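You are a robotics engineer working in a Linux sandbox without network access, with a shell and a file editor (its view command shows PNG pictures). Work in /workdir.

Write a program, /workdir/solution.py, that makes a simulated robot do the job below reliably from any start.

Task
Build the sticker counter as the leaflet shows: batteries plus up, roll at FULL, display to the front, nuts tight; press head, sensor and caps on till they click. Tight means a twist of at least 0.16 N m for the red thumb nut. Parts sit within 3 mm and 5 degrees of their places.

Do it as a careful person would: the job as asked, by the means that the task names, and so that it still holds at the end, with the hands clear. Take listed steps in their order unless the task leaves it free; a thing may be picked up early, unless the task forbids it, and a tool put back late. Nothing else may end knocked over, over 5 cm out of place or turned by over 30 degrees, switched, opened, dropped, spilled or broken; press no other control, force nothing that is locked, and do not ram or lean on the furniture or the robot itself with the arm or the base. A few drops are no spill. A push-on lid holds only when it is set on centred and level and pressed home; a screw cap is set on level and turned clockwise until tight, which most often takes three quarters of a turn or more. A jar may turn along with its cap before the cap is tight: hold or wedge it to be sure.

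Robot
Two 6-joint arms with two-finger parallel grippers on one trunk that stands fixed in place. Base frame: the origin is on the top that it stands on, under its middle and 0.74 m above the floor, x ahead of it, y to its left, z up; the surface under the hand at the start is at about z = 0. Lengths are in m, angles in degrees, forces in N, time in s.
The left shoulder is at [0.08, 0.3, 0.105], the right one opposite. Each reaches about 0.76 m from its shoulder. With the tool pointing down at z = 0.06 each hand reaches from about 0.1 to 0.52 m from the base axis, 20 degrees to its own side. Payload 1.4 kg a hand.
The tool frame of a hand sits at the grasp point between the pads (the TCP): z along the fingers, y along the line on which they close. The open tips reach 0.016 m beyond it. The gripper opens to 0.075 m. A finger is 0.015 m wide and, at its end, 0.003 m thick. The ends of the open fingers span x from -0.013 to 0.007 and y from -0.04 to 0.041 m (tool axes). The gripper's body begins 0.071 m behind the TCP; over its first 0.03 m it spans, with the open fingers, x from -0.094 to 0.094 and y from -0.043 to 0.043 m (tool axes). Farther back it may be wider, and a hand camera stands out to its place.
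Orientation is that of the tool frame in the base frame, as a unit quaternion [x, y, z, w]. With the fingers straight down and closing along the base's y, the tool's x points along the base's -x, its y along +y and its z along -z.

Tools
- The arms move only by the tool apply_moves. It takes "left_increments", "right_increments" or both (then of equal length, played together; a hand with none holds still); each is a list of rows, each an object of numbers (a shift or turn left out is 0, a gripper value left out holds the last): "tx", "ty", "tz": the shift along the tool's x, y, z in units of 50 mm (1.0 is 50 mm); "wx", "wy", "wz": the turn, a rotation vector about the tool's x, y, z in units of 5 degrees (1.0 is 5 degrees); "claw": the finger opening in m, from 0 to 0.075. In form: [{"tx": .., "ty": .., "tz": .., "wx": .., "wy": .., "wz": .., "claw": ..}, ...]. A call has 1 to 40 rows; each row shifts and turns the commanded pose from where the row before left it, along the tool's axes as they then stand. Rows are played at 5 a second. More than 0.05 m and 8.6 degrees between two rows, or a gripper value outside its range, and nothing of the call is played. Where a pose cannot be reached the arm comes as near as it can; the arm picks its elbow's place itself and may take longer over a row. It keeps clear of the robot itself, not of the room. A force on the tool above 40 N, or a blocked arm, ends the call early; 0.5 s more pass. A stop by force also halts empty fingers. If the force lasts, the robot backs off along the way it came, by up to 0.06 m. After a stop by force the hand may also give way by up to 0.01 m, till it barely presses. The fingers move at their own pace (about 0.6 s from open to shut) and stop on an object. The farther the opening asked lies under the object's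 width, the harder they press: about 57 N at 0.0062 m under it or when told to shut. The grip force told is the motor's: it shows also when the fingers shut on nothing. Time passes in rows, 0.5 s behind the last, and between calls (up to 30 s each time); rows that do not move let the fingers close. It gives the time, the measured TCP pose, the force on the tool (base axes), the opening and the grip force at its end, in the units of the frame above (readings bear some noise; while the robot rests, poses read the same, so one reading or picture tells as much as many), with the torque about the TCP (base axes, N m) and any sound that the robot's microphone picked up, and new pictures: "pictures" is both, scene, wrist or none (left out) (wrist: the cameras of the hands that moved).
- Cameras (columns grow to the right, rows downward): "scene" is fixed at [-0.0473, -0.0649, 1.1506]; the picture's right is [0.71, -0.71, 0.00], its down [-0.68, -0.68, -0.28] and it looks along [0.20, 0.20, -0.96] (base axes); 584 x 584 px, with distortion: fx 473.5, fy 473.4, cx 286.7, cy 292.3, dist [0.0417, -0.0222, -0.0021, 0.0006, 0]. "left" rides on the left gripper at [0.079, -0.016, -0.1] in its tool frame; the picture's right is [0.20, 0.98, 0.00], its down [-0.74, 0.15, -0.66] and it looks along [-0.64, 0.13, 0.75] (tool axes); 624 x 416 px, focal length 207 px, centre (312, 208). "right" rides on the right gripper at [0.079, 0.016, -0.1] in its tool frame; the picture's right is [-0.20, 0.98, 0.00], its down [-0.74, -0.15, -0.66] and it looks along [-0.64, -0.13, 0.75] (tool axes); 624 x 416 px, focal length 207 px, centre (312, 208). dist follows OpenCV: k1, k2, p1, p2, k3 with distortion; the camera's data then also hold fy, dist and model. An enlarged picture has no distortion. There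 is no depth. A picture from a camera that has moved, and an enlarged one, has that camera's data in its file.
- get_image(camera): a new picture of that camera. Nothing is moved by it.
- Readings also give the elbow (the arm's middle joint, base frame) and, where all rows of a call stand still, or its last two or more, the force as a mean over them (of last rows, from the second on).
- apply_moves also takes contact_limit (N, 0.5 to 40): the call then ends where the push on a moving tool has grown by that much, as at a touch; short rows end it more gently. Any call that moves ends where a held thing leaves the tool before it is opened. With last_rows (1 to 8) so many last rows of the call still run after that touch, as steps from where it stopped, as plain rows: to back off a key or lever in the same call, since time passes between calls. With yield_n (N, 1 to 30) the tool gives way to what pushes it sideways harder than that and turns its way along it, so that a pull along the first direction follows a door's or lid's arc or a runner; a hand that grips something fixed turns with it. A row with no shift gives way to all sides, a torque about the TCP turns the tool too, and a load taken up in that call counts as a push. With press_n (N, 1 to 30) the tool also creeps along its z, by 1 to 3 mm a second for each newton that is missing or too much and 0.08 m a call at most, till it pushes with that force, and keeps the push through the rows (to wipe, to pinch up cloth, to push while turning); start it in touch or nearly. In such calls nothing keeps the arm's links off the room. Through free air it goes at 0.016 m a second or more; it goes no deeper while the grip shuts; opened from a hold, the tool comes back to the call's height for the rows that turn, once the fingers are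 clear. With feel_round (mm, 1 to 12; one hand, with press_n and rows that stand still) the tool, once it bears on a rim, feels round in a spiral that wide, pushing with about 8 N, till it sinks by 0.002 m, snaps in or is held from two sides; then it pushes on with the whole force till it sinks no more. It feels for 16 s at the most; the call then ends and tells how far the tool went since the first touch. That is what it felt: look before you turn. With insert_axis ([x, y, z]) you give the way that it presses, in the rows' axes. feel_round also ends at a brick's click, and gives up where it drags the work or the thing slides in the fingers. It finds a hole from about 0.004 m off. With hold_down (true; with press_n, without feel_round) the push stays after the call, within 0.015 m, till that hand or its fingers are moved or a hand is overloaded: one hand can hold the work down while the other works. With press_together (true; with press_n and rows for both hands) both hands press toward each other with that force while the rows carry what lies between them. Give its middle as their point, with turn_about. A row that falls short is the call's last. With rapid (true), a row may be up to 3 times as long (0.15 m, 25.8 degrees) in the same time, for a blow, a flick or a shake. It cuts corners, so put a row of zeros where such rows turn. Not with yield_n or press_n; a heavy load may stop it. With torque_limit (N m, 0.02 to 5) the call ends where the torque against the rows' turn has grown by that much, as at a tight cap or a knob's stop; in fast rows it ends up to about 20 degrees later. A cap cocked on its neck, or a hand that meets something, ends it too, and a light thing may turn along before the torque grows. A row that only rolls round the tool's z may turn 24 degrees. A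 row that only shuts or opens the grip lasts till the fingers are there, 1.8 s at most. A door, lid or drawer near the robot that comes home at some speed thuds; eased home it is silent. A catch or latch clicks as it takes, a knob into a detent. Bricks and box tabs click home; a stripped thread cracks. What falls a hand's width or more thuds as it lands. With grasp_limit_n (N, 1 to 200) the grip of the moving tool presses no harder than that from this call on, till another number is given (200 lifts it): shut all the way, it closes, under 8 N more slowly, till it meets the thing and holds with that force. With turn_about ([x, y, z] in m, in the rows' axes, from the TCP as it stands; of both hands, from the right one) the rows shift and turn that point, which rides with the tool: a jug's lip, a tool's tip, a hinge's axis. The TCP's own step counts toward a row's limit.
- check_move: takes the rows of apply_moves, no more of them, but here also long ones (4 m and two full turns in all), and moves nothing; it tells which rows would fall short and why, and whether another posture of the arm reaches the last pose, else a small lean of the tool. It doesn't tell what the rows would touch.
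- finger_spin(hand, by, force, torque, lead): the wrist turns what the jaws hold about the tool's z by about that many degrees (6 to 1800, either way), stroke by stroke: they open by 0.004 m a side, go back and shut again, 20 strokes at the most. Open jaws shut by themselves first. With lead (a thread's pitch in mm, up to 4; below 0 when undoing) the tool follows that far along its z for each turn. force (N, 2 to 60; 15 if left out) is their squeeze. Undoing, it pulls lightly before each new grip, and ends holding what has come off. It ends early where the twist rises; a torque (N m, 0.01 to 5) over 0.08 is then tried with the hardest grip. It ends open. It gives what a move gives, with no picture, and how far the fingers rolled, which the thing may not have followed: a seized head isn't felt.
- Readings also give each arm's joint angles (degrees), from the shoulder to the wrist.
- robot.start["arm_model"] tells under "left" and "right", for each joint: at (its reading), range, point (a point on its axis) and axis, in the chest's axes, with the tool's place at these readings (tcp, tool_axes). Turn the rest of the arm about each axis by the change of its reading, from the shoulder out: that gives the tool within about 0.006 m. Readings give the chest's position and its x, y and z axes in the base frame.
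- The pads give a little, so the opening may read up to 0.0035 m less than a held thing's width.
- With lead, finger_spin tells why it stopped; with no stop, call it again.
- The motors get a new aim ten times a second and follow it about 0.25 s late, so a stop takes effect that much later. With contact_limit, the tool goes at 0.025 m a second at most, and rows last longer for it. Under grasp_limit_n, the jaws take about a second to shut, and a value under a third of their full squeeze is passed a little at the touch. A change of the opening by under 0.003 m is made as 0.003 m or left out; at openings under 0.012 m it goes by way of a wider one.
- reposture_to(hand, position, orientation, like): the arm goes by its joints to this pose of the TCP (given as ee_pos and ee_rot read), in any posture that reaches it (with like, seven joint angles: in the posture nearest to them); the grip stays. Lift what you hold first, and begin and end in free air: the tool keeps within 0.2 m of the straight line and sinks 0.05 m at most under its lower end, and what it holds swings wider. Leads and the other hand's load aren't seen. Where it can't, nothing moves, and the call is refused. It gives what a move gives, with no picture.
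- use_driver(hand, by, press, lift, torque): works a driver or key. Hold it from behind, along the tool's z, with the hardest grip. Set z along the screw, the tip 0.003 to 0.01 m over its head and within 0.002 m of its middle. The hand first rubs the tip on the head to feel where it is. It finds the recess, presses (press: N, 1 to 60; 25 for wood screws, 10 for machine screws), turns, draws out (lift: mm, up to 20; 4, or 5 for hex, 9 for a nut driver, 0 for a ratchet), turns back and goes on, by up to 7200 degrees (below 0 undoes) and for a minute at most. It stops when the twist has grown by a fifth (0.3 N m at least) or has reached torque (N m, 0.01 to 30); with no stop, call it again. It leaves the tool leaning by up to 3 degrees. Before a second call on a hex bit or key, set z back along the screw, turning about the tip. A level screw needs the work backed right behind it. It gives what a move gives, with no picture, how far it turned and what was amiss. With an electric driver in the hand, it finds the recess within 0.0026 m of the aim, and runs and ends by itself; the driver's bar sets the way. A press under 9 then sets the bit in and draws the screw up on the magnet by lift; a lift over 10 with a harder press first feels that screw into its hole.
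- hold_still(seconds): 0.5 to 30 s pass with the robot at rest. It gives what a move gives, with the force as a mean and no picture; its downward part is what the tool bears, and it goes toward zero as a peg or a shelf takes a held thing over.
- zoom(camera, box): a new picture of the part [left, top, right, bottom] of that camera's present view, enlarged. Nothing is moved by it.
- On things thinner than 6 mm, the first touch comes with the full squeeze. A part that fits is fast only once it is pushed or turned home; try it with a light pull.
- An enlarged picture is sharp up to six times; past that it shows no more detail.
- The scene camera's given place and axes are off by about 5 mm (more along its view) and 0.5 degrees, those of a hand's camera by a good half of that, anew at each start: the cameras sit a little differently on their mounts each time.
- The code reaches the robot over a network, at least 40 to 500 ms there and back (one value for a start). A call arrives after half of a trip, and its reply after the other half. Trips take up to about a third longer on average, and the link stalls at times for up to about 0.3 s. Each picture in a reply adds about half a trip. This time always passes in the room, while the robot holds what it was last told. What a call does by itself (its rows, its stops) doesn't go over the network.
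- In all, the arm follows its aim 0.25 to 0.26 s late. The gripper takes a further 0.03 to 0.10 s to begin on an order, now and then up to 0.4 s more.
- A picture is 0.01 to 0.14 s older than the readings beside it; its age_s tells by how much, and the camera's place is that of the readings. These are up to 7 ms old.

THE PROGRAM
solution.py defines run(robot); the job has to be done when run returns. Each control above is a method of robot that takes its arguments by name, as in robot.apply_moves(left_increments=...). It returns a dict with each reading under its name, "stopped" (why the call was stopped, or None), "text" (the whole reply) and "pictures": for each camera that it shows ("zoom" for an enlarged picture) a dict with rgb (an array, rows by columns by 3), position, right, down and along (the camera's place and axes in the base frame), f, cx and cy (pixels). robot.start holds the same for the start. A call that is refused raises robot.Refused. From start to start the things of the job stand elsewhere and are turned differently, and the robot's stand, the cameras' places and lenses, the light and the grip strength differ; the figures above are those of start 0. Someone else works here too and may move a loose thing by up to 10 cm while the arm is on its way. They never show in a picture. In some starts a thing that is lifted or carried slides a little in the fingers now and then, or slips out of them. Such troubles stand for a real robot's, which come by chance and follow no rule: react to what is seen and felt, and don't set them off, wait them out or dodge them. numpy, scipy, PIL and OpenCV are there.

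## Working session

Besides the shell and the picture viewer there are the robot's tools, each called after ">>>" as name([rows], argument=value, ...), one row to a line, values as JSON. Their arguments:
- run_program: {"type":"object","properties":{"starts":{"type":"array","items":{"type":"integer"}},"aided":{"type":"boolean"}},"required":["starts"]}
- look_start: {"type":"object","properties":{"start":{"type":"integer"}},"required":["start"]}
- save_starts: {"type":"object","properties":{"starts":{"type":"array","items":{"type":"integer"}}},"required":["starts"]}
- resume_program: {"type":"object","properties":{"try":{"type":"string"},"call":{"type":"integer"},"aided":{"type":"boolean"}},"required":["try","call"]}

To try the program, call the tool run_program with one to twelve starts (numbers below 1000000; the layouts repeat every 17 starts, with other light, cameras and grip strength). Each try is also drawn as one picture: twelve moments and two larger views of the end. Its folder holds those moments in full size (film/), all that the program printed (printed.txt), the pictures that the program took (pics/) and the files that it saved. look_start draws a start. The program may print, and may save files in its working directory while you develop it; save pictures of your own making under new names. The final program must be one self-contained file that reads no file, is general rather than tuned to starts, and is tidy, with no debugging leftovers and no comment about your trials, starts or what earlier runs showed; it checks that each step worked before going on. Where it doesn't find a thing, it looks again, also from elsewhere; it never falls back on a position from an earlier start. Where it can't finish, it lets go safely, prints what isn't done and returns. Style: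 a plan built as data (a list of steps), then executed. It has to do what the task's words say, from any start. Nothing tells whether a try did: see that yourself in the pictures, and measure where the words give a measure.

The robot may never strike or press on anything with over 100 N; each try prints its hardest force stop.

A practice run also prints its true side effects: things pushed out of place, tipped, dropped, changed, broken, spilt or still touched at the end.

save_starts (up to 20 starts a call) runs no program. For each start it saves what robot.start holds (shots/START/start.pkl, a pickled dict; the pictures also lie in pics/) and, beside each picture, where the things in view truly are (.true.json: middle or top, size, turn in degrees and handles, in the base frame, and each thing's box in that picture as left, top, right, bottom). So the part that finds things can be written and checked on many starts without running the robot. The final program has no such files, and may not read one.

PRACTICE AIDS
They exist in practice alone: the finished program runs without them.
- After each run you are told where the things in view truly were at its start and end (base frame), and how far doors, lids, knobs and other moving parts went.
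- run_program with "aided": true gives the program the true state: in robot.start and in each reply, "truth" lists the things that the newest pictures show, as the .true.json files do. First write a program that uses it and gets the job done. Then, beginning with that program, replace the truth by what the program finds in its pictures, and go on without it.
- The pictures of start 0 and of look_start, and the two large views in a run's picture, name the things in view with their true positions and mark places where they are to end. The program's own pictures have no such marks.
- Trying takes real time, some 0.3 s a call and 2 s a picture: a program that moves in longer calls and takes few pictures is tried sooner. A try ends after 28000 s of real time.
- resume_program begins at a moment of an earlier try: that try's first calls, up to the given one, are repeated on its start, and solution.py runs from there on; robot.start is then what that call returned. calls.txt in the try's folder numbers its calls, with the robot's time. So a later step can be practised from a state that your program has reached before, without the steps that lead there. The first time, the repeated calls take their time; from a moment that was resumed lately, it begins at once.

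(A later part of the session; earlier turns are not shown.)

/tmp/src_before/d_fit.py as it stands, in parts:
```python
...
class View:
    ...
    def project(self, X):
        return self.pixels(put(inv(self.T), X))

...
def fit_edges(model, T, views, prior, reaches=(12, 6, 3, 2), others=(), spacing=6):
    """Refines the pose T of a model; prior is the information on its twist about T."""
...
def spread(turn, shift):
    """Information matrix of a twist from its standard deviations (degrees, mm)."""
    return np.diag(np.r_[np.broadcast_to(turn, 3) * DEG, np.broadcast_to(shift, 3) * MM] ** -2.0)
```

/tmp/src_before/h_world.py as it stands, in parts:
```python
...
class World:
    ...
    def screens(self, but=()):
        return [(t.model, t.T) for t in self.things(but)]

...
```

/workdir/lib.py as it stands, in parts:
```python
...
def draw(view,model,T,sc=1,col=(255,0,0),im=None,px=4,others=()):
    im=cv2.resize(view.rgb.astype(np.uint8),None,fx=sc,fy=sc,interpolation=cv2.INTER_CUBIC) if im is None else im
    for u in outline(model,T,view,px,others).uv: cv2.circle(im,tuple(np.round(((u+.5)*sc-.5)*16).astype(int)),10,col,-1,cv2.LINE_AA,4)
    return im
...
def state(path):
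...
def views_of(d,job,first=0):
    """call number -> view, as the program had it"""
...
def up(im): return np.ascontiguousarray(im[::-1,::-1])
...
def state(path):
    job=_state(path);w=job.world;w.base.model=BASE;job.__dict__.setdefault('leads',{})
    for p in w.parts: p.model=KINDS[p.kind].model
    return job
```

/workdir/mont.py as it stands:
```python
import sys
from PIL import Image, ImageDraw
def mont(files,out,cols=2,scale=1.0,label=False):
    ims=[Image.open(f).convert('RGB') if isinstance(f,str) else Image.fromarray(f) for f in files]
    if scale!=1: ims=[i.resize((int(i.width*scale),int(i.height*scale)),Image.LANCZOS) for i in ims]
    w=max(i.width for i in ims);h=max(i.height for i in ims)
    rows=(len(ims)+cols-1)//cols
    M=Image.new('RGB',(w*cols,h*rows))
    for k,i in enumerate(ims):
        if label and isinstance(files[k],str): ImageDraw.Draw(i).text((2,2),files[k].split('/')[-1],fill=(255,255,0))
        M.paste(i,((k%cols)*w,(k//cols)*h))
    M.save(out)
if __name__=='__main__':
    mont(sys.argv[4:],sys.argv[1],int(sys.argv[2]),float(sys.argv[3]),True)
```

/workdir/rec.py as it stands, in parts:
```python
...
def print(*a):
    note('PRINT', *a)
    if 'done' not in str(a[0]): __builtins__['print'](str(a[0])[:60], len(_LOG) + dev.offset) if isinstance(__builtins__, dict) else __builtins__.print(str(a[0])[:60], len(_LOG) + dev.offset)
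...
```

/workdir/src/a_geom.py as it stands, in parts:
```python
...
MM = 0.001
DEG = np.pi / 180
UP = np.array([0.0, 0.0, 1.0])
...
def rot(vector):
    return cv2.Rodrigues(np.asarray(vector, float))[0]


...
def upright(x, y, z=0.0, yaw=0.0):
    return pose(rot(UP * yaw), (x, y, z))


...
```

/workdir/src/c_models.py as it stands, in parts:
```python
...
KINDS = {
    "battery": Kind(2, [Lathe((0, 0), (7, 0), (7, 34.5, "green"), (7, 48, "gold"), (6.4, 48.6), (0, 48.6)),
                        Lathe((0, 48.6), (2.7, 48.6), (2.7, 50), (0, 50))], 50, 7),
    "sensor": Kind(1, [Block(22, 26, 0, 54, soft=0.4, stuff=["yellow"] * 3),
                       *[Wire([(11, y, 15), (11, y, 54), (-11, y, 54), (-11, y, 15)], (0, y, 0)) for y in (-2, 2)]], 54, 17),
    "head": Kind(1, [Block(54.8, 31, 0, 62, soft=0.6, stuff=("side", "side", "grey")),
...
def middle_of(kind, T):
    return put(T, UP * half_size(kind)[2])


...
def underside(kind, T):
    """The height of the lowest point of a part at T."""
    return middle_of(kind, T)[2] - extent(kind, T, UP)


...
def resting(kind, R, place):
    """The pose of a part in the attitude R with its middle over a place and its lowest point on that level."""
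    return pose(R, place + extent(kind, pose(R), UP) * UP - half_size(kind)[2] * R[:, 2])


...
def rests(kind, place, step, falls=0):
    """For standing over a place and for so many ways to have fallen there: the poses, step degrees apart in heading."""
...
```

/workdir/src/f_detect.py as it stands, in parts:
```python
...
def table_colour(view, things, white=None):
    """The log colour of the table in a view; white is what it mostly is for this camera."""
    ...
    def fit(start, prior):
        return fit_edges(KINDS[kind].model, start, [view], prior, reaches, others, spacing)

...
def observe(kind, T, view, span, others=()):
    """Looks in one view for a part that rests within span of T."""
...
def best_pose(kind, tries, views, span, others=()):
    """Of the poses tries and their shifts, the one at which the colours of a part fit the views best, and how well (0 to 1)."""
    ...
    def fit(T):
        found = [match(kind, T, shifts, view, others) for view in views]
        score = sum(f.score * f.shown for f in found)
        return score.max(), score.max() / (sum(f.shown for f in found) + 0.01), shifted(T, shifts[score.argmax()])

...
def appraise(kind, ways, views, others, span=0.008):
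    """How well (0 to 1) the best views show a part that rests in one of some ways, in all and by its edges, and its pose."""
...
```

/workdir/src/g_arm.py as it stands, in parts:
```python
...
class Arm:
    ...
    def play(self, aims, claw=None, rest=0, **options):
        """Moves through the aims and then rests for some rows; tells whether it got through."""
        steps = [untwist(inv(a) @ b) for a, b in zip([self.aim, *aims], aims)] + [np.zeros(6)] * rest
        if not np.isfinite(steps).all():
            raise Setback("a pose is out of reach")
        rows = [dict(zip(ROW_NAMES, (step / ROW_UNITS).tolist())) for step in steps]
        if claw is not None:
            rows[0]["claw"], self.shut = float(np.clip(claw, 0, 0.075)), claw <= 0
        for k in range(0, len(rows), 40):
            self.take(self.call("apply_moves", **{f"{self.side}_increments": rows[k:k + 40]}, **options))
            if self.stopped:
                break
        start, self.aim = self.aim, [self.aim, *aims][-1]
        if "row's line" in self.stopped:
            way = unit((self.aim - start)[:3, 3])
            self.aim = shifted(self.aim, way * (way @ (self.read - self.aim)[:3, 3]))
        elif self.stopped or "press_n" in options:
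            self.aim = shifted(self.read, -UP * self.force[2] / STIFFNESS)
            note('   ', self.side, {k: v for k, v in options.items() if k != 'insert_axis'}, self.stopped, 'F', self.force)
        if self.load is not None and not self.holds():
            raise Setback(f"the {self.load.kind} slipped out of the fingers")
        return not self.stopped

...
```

View /workdir/v/a.png

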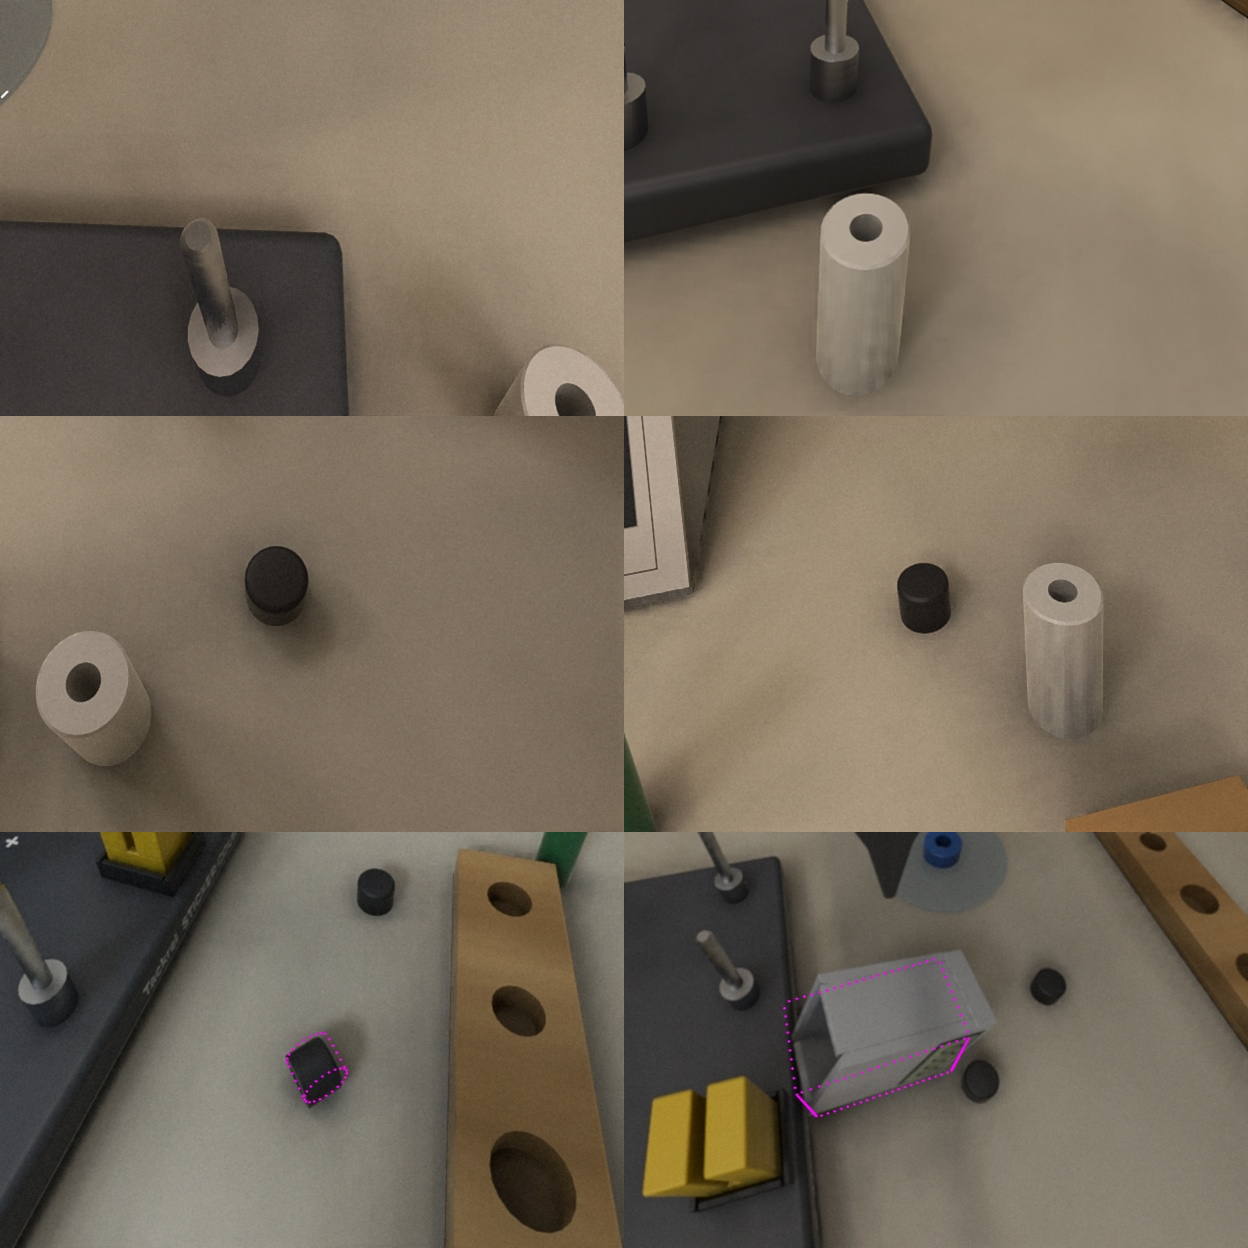

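```bash
cd /workdir; cat > t5.py <<'E'
import lib
from lib import *
np.set_printoptions(precision=2,suppress=True,linewidth=200)
d='runs/027_start63';job=state(d+'/state33.pkl');w=job.world
V,log=views_of(d,job,215)
print([(p.kind,(p.T[:3,3]/MM).round(),p.grip is not None) for p in w.parts if p.kind in('cap','roller')])
w.parts=[p for p in w.parts if p is not job.subject]
vs=[V[226],V[229]]
for v in vs: v.white=table_colour(v,w.screens(),v.arm.white)
T=upright(.516,-.3107);others=w.screens()
for v in vs:
    s=observe('cap',T,v,.008,others);print(v.arm.side,s.score,s.weight,s.fit.support,s.fit.T[:3,3]/MM,v.white,v.arm.white)
print(best_pose('cap',[T],vs,.016,others))
print(appraise('cap',[[T],*rests('cap',T[:3,3],10,5)],vs,others,.015))
E
python3 t5.py; awk -v a=222 -v b=232 '{n=substr($1,2,length($1)-2)+0} n>=a&&n<=b' runs/027_start63/notes.txt | cut -c1-130
```

```text
[('cap', array([ 306., -223.,    0.]), True), ('cap', array([ 455., -436.,    0.]), False), ('cap', array([ 513., -310.,    0.]), False), ('roller', array([ 217., -121.,    0.]), False), ('roller', array([ 478., -338.,    0.]), False), ('roller', array([275.,  48.,  34.]), False)]
right 0.9445700208678157 8.459999999999999 0.8219560216810066 [ 516.02 -310.7     0.42] [4.86 4.74 4.57] [5.05 4.93 4.76]
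right 0.9831638733465226 5.22 0.8237322702789901 [ 516.94 -311.76   -2.33] [5.03 4.91 4.74] [5.05 4.93 4.76]
(np.float64(0.8970213730362773), array([[ 1.  ,  0.  ,  0.  ,  0.52],
       [ 0.  ,  1.  ,  0.  , -0.31],
       [ 0.  ,  0.  ,  1.  ,  0.  ],
       [ 0.  ,  0.  ,  0.  ,  1.  ]]))
Guess(score=0.0, support=0.0, T=array([[ 1.  ,  0.  ,  0.  ,  0.52],
       [ 0.  ,  1.  ,  0.  , -0.31],
       [ 0.  ,  0.  ,  1.  ,  0.  ],
       [ 0.  ,  0.  ,  0.  ,  1.  ]]))
[222]    inspect cap [ 265.  -161.6    6. ] 0.41 -> 0.00 sup 0.00 [-3.3 12.4  1.5] [-1.  -0.1 -0. ]
[222]    found cap [ 523.1 -318.5    6. ] [-0. -0.  1.] 0.57
[222]    look at [ 523.1 -318.5    6. ] right
[222]    route 0 short -2.9 ends 30.7 40.0
[223]    route 0 short -11.0 ends 40.0 36.0
[226]    inspect cap [ 523.1 -318.5    6. ] 0.28 -> 0.97 sup 0.82 [-7.1  7.8  0. ] [-0.  0.  1.]
[226]    look at [ 516.  -310.7    6. ] right
[226]    route 0 short -13.5 ends 38.5 40.0
[229]    inspect cap [ 523.1 -318.5    6. ] 0.28 -> 0.00 sup 0.00 [-7.1  7.8  0. ] [-0.  0.  1.]
[229]    route 0 short -15.0 ends 40.0 40.0
[230]    route 0 short -15.0 ends 40.0 40.0
[232]    route 0 short -15.0 ends 40.0 40.0
```

```bash
cd /workdir; cat > t5.py <<'E'
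import lib,time
from lib import *
np.set_printoptions(precision=2,suppress=True,linewidth=200)
ims=[]
d='runs/027_start70';job=state(d+'/state34.pkl');w=job.world
V,log=views_of(d,job,340);w.parts=[p for p in w.parts if p is not job.subject];others=w.screens()
v=V[345];v.white=table_colour(v,w.screens(),v.arm.white)
R=[]
for T in rests('cap',np.array([.2444,-.059,0]),15,1)[1]:
    s=observe('cap',T,v,.008,others);R.append(s)
print([(round(np.arctan2(s.fit.T[1,2],s.fit.T[0,2])/DEG),round(s.score,2),round(s.fit.support,2)) for s in R])
s=max(R,key=lambda s:s.fit.support);im=draw(v,KINDS['cap'].model,s.fit.T,2);u=(v.project(middle_of('cap',s.fit.T))*2).astype(int);ims.append(up(cv2.resize(im[u[1]-100:u[1]+100,u[0]-150:u[0]+150],(624,416))))
d='runs/027_start67';job=state(d+'/state39.pkl');w=job.world
V,log=views_of(d,job,356);w.parts=[p for p in w.parts if p is not job.subject];others=w.screens()
vs=[V[n] for n in V if n<=371 and V[n].enlarged];print([n for n in V if n<=371 and V[n].enlarged])
for v in vs: v.white=table_colour(v,w.screens(),v.arm.white)
best=[]
for tilt in (0,-10,10,-20,20):
  for yaw in (-105,-95,-85):
    for dy in (-.01,0,.01):
        T=resting('head',rot(UP*yaw*DEG)@rot([0,(90+tilt)*DEG,0]),np.array([.303,-.113+dy,0]))
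        f=fit_edges(KINDS['head'].model,T,vs,spread(8,8),(10,6,3,2,1),others);best.append(f)
f=max(best,key=lambda f:f.support);print(f.support,f.T,underside('head',f.T)/MM,middle_of('head',f.T))
ims+=[up(draw(v,KINDS['head'].model,f.T)) for v in vs[-3:]]
cv2.imwrite('v/a.png',np.vstack([np.hstack(ims[k:k+2]) for k in (0,2)])[...,::-1])
E
python3 t5.py
```

```text
[(20, np.float64(0.29), np.float64(0.26)), (37, np.float64(0.42), np.float64(0.33)), (45, np.float64(0.49), np.float64(0.37)), (45, np.float64(0.49), np.float64(0.37)), (45, np.float64(0.49), np.float64(0.37)), (54, np.float64(0.43), np.float64(0.34)), (95, np.float64(0.33), np.float64(0.26)), (134, np.float64(0.87), np.float64(0.71)), (135, np.float64(0.87), np.float64(0.71)), (135, np.float64(0.87), np.float64(0.71)), (136, np.float64(0.86), np.float64(0.69)), (136, np.float64(0.86), np.float64(0.69)), (159, np.float64(0.33), np.float64(0.27)), (-144, np.float64(0.54), np.float64(0.4)), (-136, np.float64(0.59), np.float64(0.44)), (-135, np.float64(0.59), np.float64(0.44)), (-135, np.float64(0.59), np.float64(0.44)), (-126, np.float64(0.52), np.float64(0.39)), (-113, np.float64(0.3), np.float64(0.25)), (-45, np.float64(0.86), np.float64(0.64)), (-46, np.float64(0.86), np.float64(0.64)), (-45, np.float64(0.87), np.float64(0.64)), (-42, np.float64(0.84), np.float64(0.62)), (-42, np.float64(0.84), np.float64(0.62))]
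[360, 364, 367, 371]
0.46779763547026665 [[-0.05  0.99  0.16  0.3 ]
 [ 0.34  0.16 -0.93 -0.08]
 [-0.94  0.01 -0.34  0.05]
 [ 0.    0.    0.    1.  ]] 1.512512777721492 [ 0.3  -0.11  0.04]
```

View /workdir/v/a.png

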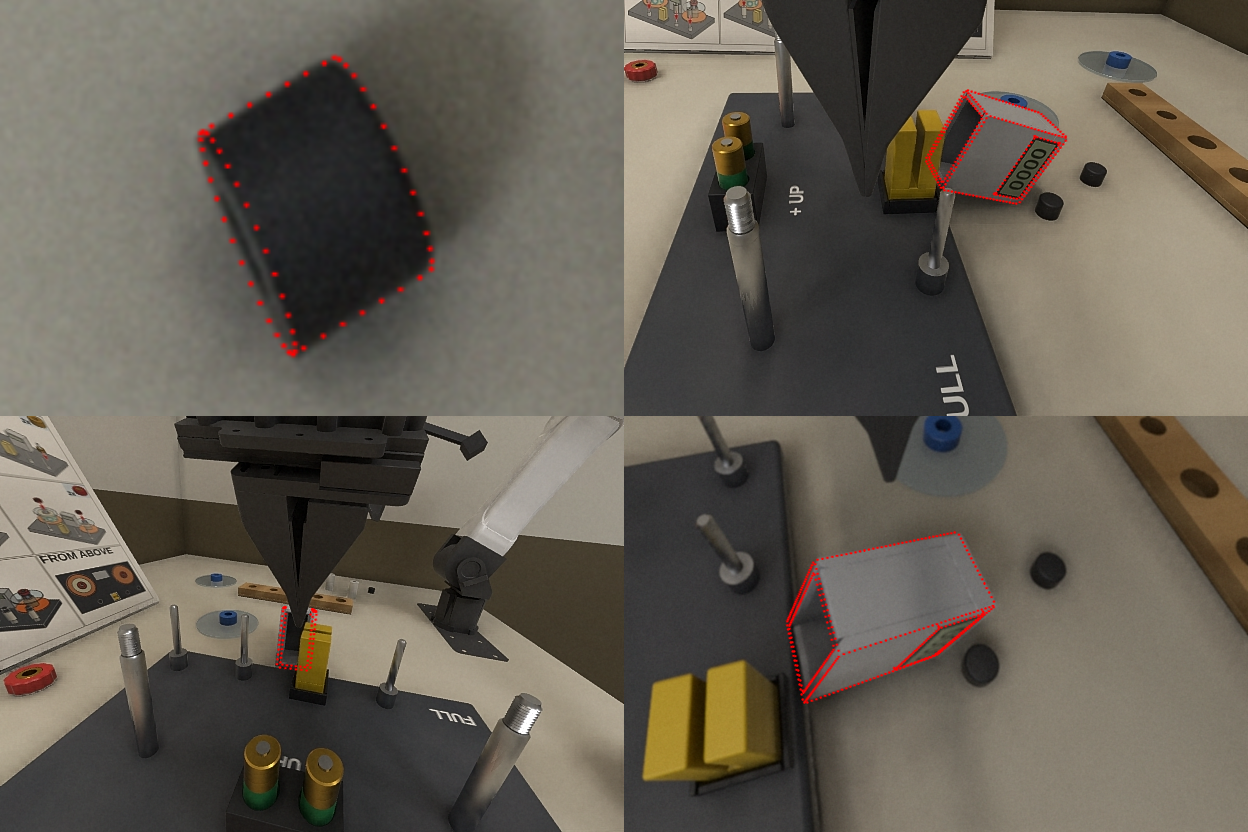

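```bash
cd /workdir; for d in runs/02[1245]_start*; do grep -a -B3 "SETBACK the .* slipped" $d/notes.txt | grep -a "SETBACK the .* slipped\|thud" | sed "s/^/${d:5} /; s/SETBACK the//; s/slipped out of the fingers//; s/array//; s/  */ /g" ; done | cut -c1-80
```

```text
021_start13 [58] bush [([298.4, 599.7, 35.3])]
022_start39 [213] platter [([414. , 454.5, 32.3])]
022_start39 [773] roller [([ 541.7, -319.4, 87.1])]
022_start39 [878] cap [([ 210.3, -119. , 80. ])]
022_start40 [79] battery [([ 188.4, -153.1, 117.3])]
022_start40 [124] heard thud
022_start40 [124] battery [([236.5, -76.9, 129.5])]
022_start40 [273] bush [([148.2, 455.4, 62. ])]
022_start40 [348] platter [([402.1, 353.4, 110.8])]
022_start40 [396] platter [([230.9, 369. , 33.6])]
022_start47 [209] heard thud
022_start47 [209] bush [([380. , 215.3, 125.4])]
024_start0 [323] cap [([166.2, -65.3, 49.6])]
024_start3 [250] roller [([120.4, -35.6, 114.3])]
024_start4 [478] cap [([157.9, 91.5, 35.5])]
024_start5 [496] cap [([254.5, 0.2, 107.7])]
025_start50 [155] head [([ 235.2, -207.1, 43.6])]
025_start50 [303] roll [([412.4, 355.2, 78. ])]
025_start58 [92] heard thud
025_start58 [92] sensor [([261.8, -56.8, 172.1])]
025_start60 [656] heard thud
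025_start60 [656] cap [([ 354. , -345.7, 106.2])]
025_start60 [747] cap [([ 386.1, -535.6, 81.4])]grep: runs/024_start1/notes.txt: No such file or directory
grep: runs/024_start2/notes.txt: No such file or directory
```

```bash
cd /workdir && cmp solution.py old/solution_026.py && echo same && wc -l solution.py && ls && ls src && diff -r src old/src_026 && echo srcsame
```

```text
same
2358 solution.py
bat2.py
c1.py
c3.py
chk.py
close_raw.pkl
d1.py
dev.py
disp.py
disp2.py
ds.py
e.py
ed.py
exp_head.py
f.sh
fake0.py
fake1.py
final.py
geo2.py
geo5.py
grab.py
kin.py
lib.py
m1.py
mk.sh
mont.py
n.sh
old
pics
rec.py
runs
shots
smoke.py
solution.py
src
st.py
start0
sv.py
t.py
t2.py
t3.py
t4.py
t5.py
tq.py
v
w1.py
x1.py
x2.py
x3.py
a_geom.py
b_shapes.py
c_models.py
d_fit.py
e_calib.py
f_detect.py
g_arm.py
h_world.py
i_plan.py
j_eyes.py
k_job.py
l_run.py
srcsame
```

```bash
cd /workdir && sed -n 1,420p solution.py
```

```text
"""Builds the sticker counter of the leaflet with a two-armed robot.

The hand cameras survey the table; the base serves as the landmark by which the arms' readings are corrected.  Then the
steps of PLAN are done in order.  Each part is picked up, measured in the fingers together with the base, threaded on,
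pressed or screwed home where the step says so, and looked at in its place.  After a setback the part is sought anew.
"""
import itertools
from collections import Counter, namedtuple

import cv2
import numpy as np
from scipy.ndimage import map_coordinates
from scipy.spatial import ConvexHull
from scipy.spatial.transform import Rotation

MM = 0.001
DEG = np.pi / 180
UP = np.array([0.0, 0.0, 1.0])
SIDE = {"left": 1, "right": -1}


# ---------------------------------------------------------------- poses

def rot(vector):
    return cv2.Rodrigues(np.asarray(vector, float))[0]


def pose(R=None, p=(0, 0, 0)):
    T = np.eye(4)
    T[:3, 3] = p
    if R is not None:
        T[:3, :3] = R
    return T


def upright(x, y, z=0.0, yaw=0.0):
    return pose(rot(UP * yaw), (x, y, z))


def inv(T):
    return pose(T[:3, :3].T, -T[:3, :3].T @ T[:3, 3])


def put(T, points):
    return np.asarray(points, float) @ T[:3, :3].T + T[:3, 3]


def put_each(poses, points):
    return points @ poses[..., :3, :3].swapaxes(-1, -2) + poses[..., None, :3, 3]


def shifted(T, by):
    return pose(None, by) @ T


def twist(x):
    """The pose for a rotation vector x[:3] and a shift x[3:]."""
    return pose(rot(x[:3]), x[3:])


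def untwist(T):
    return np.r_[Rotation.from_matrix(T[:3, :3]).as_rotvec(), T[:3, 3]]


def heading(T):
    return np.arctan2(T[1, 0], T[0, 0])


def wrap(angle, period=2 * np.pi):
    return (angle + period / 2) % period - period / 2


def norm(v):
    return np.sqrt(np.einsum("...i,...i", v, v))


def unit(v):
    return v / np.maximum(norm(v), 1e-12)[..., None]


def grid(*axes):
    return np.stack(np.meshgrid(*axes, indexing="ij"), -1).reshape(-1, len(axes))


def turn_onto(a, b):
    """The rotation vector that turns the direction a onto b."""
    return unit(np.cross(a, b)) * np.arctan2(norm(np.cross(a, b)), a @ b)


def tool_rot(yaw, lean):
    """Fingers down and closing level; they lean forward along the heading yaw."""
    return rot(UP * yaw) @ rot([0, np.pi - lean, 0])


# ---------------------------------------------------------------- kinematics

JOINT_LOW = np.array([-148, -88, 2, -88, -88, -118]) * DEG
JOINT_HIGH = np.array([148, 118, 175, 88, 88, 118]) * DEG
JOINT_AXES = np.eye(3)[[2, 1, 1, 1, 2, 0]]
JOINT_RATES = [np.pad(np.cross(np.eye(3), axis), (0, 1)) for axis in JOINT_AXES]
LINKS = np.array([[0.02, 0, 0], [0, 0, 0.264], [0.245, 0, 0.06], [0.074, 0, 0], [0, 0, 0]])
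FLANGE = pose(rot([0, np.pi / 2, 0])) @ pose(None, (0.044, 0, 0.1663))


def shoulder(side):
    return np.array([0.06, 0.3 * SIDE[side], 0.105])


def reach_to(X):
    """How far out points lie from the nearer shoulder."""
    return np.hypot(X[..., 0] - 0.06, abs(X[..., 1]) - 0.3)


def joint_frames(side, q):
    """The frames of the six joints and, last, of the tool, for joint angles q[..., 6]."""
    frames, T = [], np.eye(4)
    angles = np.moveaxis(q - [0, 0, np.pi / 2, 0, 0, 0], -1, 0)[..., None, None]
    for link, K, angle in zip([shoulder(side), *LINKS], JOINT_RATES, angles):
        T = T @ (pose(None, link) + np.sin(angle) * K + (1 - np.cos(angle)) * (K @ K))
        frames.append(T)
    return frames + [T @ FLANGE]


def forward(side, q):
    return joint_frames(side, q)[-1]


def inverse(side, T):
    """Joint angles (elbow up) for tool poses T[..., 4, 4]; NaN where out of reach."""
    x, y, z, p = (T[..., :3, k] for k in range(4))
    w = p - 0.1663 * z - 0.044 * x - shoulder(side)
    q1 = np.arctan2(w[..., 1], w[..., 0])
    out = np.stack([np.cos(q1), np.sin(q1), 0 * q1], -1)
    across = np.cross(UP, out)
    q5 = np.arcsin(np.clip((z * across).sum(-1), -1, 1))
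    pitch = np.arctan2(-z[..., 2], (z * out).sum(-1))
    q6 = np.arctan2((x * across).sum(-1), (y * across).sum(-1))
    r = np.hypot(w[..., 0], w[..., 1]) - 0.02 - 0.074 * np.cos(pitch)
    h = w[..., 2] + 0.074 * np.sin(pitch)
    d, upper, fore = np.hypot(r, h), 0.264, np.hypot(0.245, 0.06)
    with np.errstate(invalid="ignore"):
        q2 = np.arctan2(r, h) - np.arccos((upper**2 + d**2 - fore**2) / (2 * upper * d))
        q3 = np.pi - np.arccos((upper**2 + fore**2 - d**2) / (2 * upper * fore)) + np.arctan2(0.06, 0.245)
    return np.stack([q1, q2, q3, pitch + np.pi / 2 - q2 - q3, q5, q6], -1)


def joint_margin(q):
    """How far (rad) the joints are from their ends and the elbow from being straight."""
    gap = np.minimum(q - JOINT_LOW, JOINT_HIGH - q).min(-1)
    return np.nan_to_num(np.minimum(gap, (q[..., 2] - 35 * DEG) / 2), nan=-1.0)


def body_gap(side, q):
    """How far the hand's camera and body are from where the robot holds them off its own shoulder, the arm from the
    mast, and a drawn-back elbow from swinging out beyond the arm's foot, where a wall may stand."""
    frames, foot = joint_frames(side, q), shoulder(side)
    X = put_each(frames[-1], np.array([[94, -21 * SIDE[side], -76], [-22, 0, -62]]) * MM) - foot
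    hand = (np.hypot(norm(X[..., :2]), (X[..., 2] - 8 * MM).clip(0)) - np.array([69, 118]) * MM).min(-1)
    mast = norm(np.linspace(foot[:2], frames[3][..., :2, 3], 16)).min(0) - 0.072
    return np.min([hand, mast, np.where(q[..., 1] < 0, 0.375 - SIDE[side] * frames[2][..., 1, 3], 1)], 0)


# ---------------------------------------------------------------- shapes (given in mm)
# A model is a list of pieces.  A piece tells its edges and its skin as seen from an
# eye, the planes that bound it (for hiding) and its distance from points.
BOX_EDGES = [(E[0], a * E[1], b * E[2]) for E in (np.roll(np.eye(3), -k, 0) for k in range(3)) for a in (-1, 1) for b in (-1, 1)]


def spaced(a, b, step):
    n = max(2, int(norm(b - a) / step))
    return a + (b - a) * ((np.arange(n) + 0.5) / n)[:, None]


def circle(n):
    angle = np.arange(n) * 2 * np.pi / n
    return np.c_[np.cos(angle), np.sin(angle), 0 * angle]


def along_line(a, b, normal, step):
    X = spaced(a, b, step)
    return X, 0 * X + unit(b - a), 0 * X + normal


class Piece:
    planes = None
    dark = False
    reach = 0.0  # how far from the model's origin it hides things

    def edges(self, eye, step):
        return ()

    def skin(self, eye, step):
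        return ()


class Ring(Piece):
    """The rim of a hole in a top face."""

    def __init__(self, r, z, x=0, y=0):
        self.centre, self.r = np.array([x, y, z]) * MM, r * MM

    def edges(self, eye, step):
        N = circle(int(np.clip(2 * np.pi * self.r / step, 10, 90)))
        yield self.centre + self.r * N, np.cross(UP, N), N


class Lathe(Piece):
    """A convex turned body.  Its profile runs up as (r, z) or, to name the stretch that ends there, (r, z, stuff)."""

    def __init__(self, *profile, x=0, y=0):
        self.axis, self.profile = np.array([x, y, 0]) * MM, np.array([point[:2] for point in profile]) * MM
        self.stuffs = [point[2] if len(point) > 2 else None for point in profile[1:]]
        self.normals = unit(np.diff(self.profile, axis=0))[:, ::-1] * [1, -1]
        low, (self.r, high) = self.profile[:, 1].min(), self.profile.max(0)
        self.centre, self.half = self.axis + UP * (low + high) / 2, (high - low) / 2
        self.reach = np.hypot(norm(self.axis) + self.r, high)
        N = np.r_[circle(12), [UP, -UP]]
        self.planes = np.c_[N, N @ self.centre + np.r_[[0.9 * self.r] * 12, [self.half - 0.2 * MM] * 2]]

    def around(self, point, normals, eye, step):
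        """Points round the body at a point of its profile, their radial directions and how squarely the eye sees them."""
        N = circle(int(np.clip(2 * np.pi * point[0] / step, 10, 90)))
        X = self.axis + point[0] * N + point[1] * UP
        return X, N, np.max([(unit(eye - X) * (out * N + up * UP)).sum(1) for out, up in normals], 0)

    def edges(self, eye, step):
        for k in range(1, len(self.normals)):
            X, N, facing = self.around(self.profile[k], self.normals[k - 1:k + 1], eye, step)
            yield X[facing > 0.03], np.cross(UP, N)[facing > 0.03], N[facing > 0.03]
        sight = eye - self.axis
        for (r, low), (r_high, high) in zip(self.profile, self.profile[1:]):
            if r == r_high and high - low > 2.5 * MM and norm(sight[:2]) > r:
                for k in (-1, 1):
                    n = rot(UP * k * np.arccos(r / norm(sight[:2]))) @ unit(sight * [1, 1, 0])
                    yield along_line(self.axis + r * n + low * UP, self.axis + r * n + high * UP, n, step)

    def skin(self, eye, step):
        for a, b, normal, stuff in zip(self.profile, self.profile[1:], self.normals, self.stuffs):
            if stuff is not None:
                X, _, facing = map(np.concatenate, zip(*[self.around(p, [normal], eye, step) for p in spaced(a, b, step)]))
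                yield stuff, X[facing > max(0.1, 0.6 * facing.max())]

    def distance(self, X):
        d = X - self.centre
        return gap_to_box([norm(d[..., :2]) - self.r, abs(d[..., 2]) - self.half])


class Fluted(Lathe):
    """A bevelled wheel on a hub; its radius swells and shrinks by a share, twelve times round.  From afar it looks plain."""

    def __init__(self, r, z0, z1, bevel, hub, share, stuff):
        super().__init__((hub, z0), (r - bevel, z0, stuff), (r, z0 + bevel),
                         (r, z1 - bevel, stuff), (r - bevel, z1), (hub, z1, stuff))
        self.share, self.plain = share, Lathe(*grid([0, r - bevel / 3], [z0 + bevel, z1 - bevel])[[0, 2, 3, 1]])

    def edges(self, eye, step):
        if step > 1.8 * MM:
            yield from self.plain.edges(eye, step)
            return
        for k in range(1, len(self.normals)):
            X, N, facing = self.around(self.profile[k], self.normals[k - 1:k + 1], eye, step)
            X = X + N * self.profile[k, 0] * self.share * np.cos(12 * np.arctan2(N[:, 1:2], N[:, :1]))
            D = unit(np.cross(UP, N) - N * 12 * self.share * np.sin(12 * np.arctan2(N[:, 1:2], N[:, :1])))
            yield X[facing > 0.1], D[facing > 0.1], N[facing > 0.1]


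def post(r, z0, z1, bevel=0, x=0, y=0):
    return Lathe((r, z0), (r, z1 - bevel), *[(r - bevel, z1)] * (bevel > 0), (0, z1), x=x, y=y)


def tube(r, height, bevel, bore, wall, end, hole):
    return Lathe((0, 0), (bore, 0, hole), (r, 0, end), (r, height - bevel, wall),
                 *[(r - bevel, height)] * (bevel > 0), (bore, height, end), (0, height, hole))


class Block(Piece):
    """A box whose edges are rounded with the radius soft; stuff names its faces across x, y and z."""

    def __init__(self, sx, sy, z0, z1, x=0, y=0, soft=0, stuff=None, dark=False):
        self.centre, self.half = np.array([x, y, (z0 + z1) / 2]) * MM, np.array([sx, sy, z1 - z0]) * MM / 2
        self.soft, self.stuff, self.dark, self.reach = soft * MM, stuff, dark, norm(abs(self.centre) + self.half)
        N = np.r_[np.eye(3), -np.eye(3)]
        self.planes = np.c_[N, N @ self.centre + np.tile(self.half, 2) - 0.2 * MM - 0.45 * self.soft]

    def edges(self, eye, step):
        half = self.half - self.soft
        for along, u, v in BOX_EDGES:
            middle = self.centre + half * (u + v)
            a, b = (eye - middle) @ u, (eye - middle) @ v
            faces = int(a > self.soft) + int(b > self.soft)
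            if faces == 0 or (faces == 2 and self.soft > 1.2 * MM):
                continue
            n = (b * u - a * v) * np.sign(b - a) / np.hypot(a, b)
            middle = middle + self.soft * (0.7 * (u + v) if faces == 2 else n)
            yield along_line(middle - half * along, middle + half * along, n, step)

    def skin(self, eye, step):
        ticks = [spaced(np.array([-h]), np.array([h]), step)[:, 0] for h in self.half]
        facing = np.sign(eye - self.centre) * self.half
        for k in np.flatnonzero(abs(eye - self.centre) > self.half + 0.2 * norm(eye - self.centre)):
            if self.stuff[k] is not None:
                yield self.stuff[k], self.centre + grid(*ticks[:k], [facing[k]], *ticks[k + 1:])

    def distance(self, X):
        return gap_to_box([abs(X[..., k] - self.centre[k]) - self.half[k] for k in range(3)])


class Wire(Piece):
    """An outline given by its corners, with the direction in which the outside lies."""

    def __init__(self, corners, outward, dark=False):
        self.corners, self.outward, self.dark = np.array(corners) * MM, np.array(outward, float), dark
        self.centre = self.corners.mean(0)

    def edges(self, eye, step):
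        for a, b in zip(self.corners, self.corners[1:]):
            yield along_line(a, b, self.outward, step)


class Hull(Piece):
    """A convex body that only hides things."""

    def __init__(self, corners):
        self.centre, self.reach = np.mean(corners, 0) * MM, norm(corners).max() * MM
        planes = np.unique(np.round(ConvexHull(np.array(corners) * MM).equations, 6), axis=0)
        self.planes = planes * [1, 1, 1, -1]


class Shifted(Piece):
    """A piece of another model, set in at a place."""

    def __init__(self, piece, by):
        self.piece, self.by, self.centre, self.reach = piece, by, piece.centre + by, piece.reach + norm(by)
        if piece.planes is not None:
            self.planes = piece.planes + np.outer(piece.planes[:, :3] @ by, [0, 0, 0, 1])

    def edges(self, eye, step):
        return ((X + self.by, D, N) for X, D, N in self.piece.edges(eye - self.by, step))


def gap_to_box(excess):
    return np.sqrt(sum(np.maximum(e, 0) ** 2 for e in excess)) + np.minimum(np.max(excess, 0), 0)


def reach_of(model):
    return max(piece.reach for piece in model)


def hidden(model, eye, X):
    """Which of the points X the model hides from the eye."""
    solid = [piece.planes for piece in model if piece.planes is not None]
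    if not solid:
        return np.zeros(len(X), bool)
    planes, firsts = np.concatenate(solid), np.cumsum([0] + [len(planes) for planes in solid[:-1]])
    rate = planes[:, :3] @ (X - eye).T
    t = (planes[:, 3] - planes[:, :3] @ eye)[:, None] / np.where(abs(rate) < 1e-12, 1e-12, rate)
    enter, leave = np.maximum.reduceat(np.where(rate < 0, t, 0), firsts), np.minimum.reduceat(np.where(rate < 0, 1, t), firsts)
    return (np.maximum(enter, 0) < np.minimum(leave, 1)).any(0)


def in_the_way(things, eye, X):
    """Those of the things (model, pose) that come near the lines of sight from an eye to the points X."""
    if not len(things) or not len(X):
        return []
    middle, places = X.mean(0), np.array([T[:3, 3] for _, T in things]) - eye
    sight = middle - eye
    gaps = norm(places - (places @ sight / (sight @ sight)).clip(0, 1)[:, None] * sight) - norm(X - middle).max()
    return [thing for thing, gap in zip(things, gaps) if gap < reach_of(thing[0])]


# ---------------------------------------------------------------- the kit and the robot

SPINDLES = [(-85, 22), (85, 22)]
PINS = [(-62, -54), (58, -54), (116, -50)]
CELLS = [(-12, 42), (12, 42)]
HOLDER, SOCKET = (0, 42), (0, -54)

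BASE = [Block(279.4, 149.1, 2.1, 20, soft=3.7, dark=True),
        Block(45.8, 21.9, 20, 45.6, *HOLDER), Block(28.6, 32.7, 20, 29.5, *SOCKET)]
BASE += [Ring(7.5, 45.6, *at) for at in CELLS]
BASE += [piece for at in SPINDLES for piece in (post(5, 20, 85.3, 0, *at), post(4, 85.3, 100, 1, *at))]
BASE += [piece for at in PINS for piece in (post(7, 20, 34, 0, *at), post(3, 34, 78, 1, *at))]


def finger_outline(width):
    half = width / 2 / MM
    return [Wire([(x, k * (half + y), z) for x, y, z in corners], np.multiply(outward, (1, k, 1)), dark=True)
            for k in (-1, 1) for corners, outward in (
                ([(6.15, 2.8, 16.07), (6.34, 7.7, -11.8), (6.5, 21.25, -44.45)], (0, 1, 0)),
                ([(6.33, 0, 15.45), (-4.68, 0, 15.57), (-17.37, 0.05, 1.7), (-36.6, 1.35, -19.5)], (0, -1, 0)))]


def hand_screen(width):
    """What of the hand hides the view of its own camera."""
    half = width / 2 / MM
    tip = [(7, -0.6, 16.8), (7, 3.5, 16.8), (-5.5, -0.6, 16.8), (-5.5, 3.5, 16.8)]
    waist = [(7, -0.6, -12), (7, 8.5, -12), (-31, -0.6, -12), (-31, 8.5, -12)]
    root = [(8, -0.6, -72), (8, 34, -72), (-86, -0.6, -72), (-86, 34, -72)]
    return [Hull([(x, k * (half + y), z) for x, y, z in corners])
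            for k in (-1, 1) for corners in (tip + waist, waist + root)] + [Block(110, 120, -200, -62, x=-42)]


def hand_points(width):
    """Points all over the hand and its camera."""
    depths = [16, 11, 5, -2, -10, -19, -29, -40, -49, -60]
    backs = np.interp(depths, [-49, -40, -19.5, 2, 16], [-95, -60, -37, -17.4, -4.7])
    thicks = np.interp(depths, [-60, -49, -40, -12, 16], [35, 29, 20, 7.7, 2.8])
    fingers = [grid(np.linspace(back, 6.5, 3 + int(-back / 10)),
                    k * (width / 2 / MM + np.linspace(0, thick, 2 + int(thick / 15))), [z])
               for z, back, thick in zip(depths, backs, thicks) for k in (-1, 1)]
    return MM * np.concatenate(fingers + [
        grid(np.linspace(-94, 20, 10), np.linspace(-55, 55, 9), [-71]),
        grid([-94, -37, 20], [-55, 0, 55], [-110, -150]),
        grid([40, 60, 78, 96], [-36, -12, 12, 36], [-84, -115])])


WRIST = MM * np.r_[grid(np.linspace(40, 108, 5), np.linspace(-34, 34, 5), [100]),  # in the frame of the fourth joint
                   grid([-35, 38, 110], [-45, 45], [-45, 50])]
FINGERTIPS = grid([-4.7, 6.5], [0], [16]) * MM
IDLE_HAND = [Block(90, 100, -71, 18, x=-35), Block(225, 115, -260, -71, x=-13)]
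```

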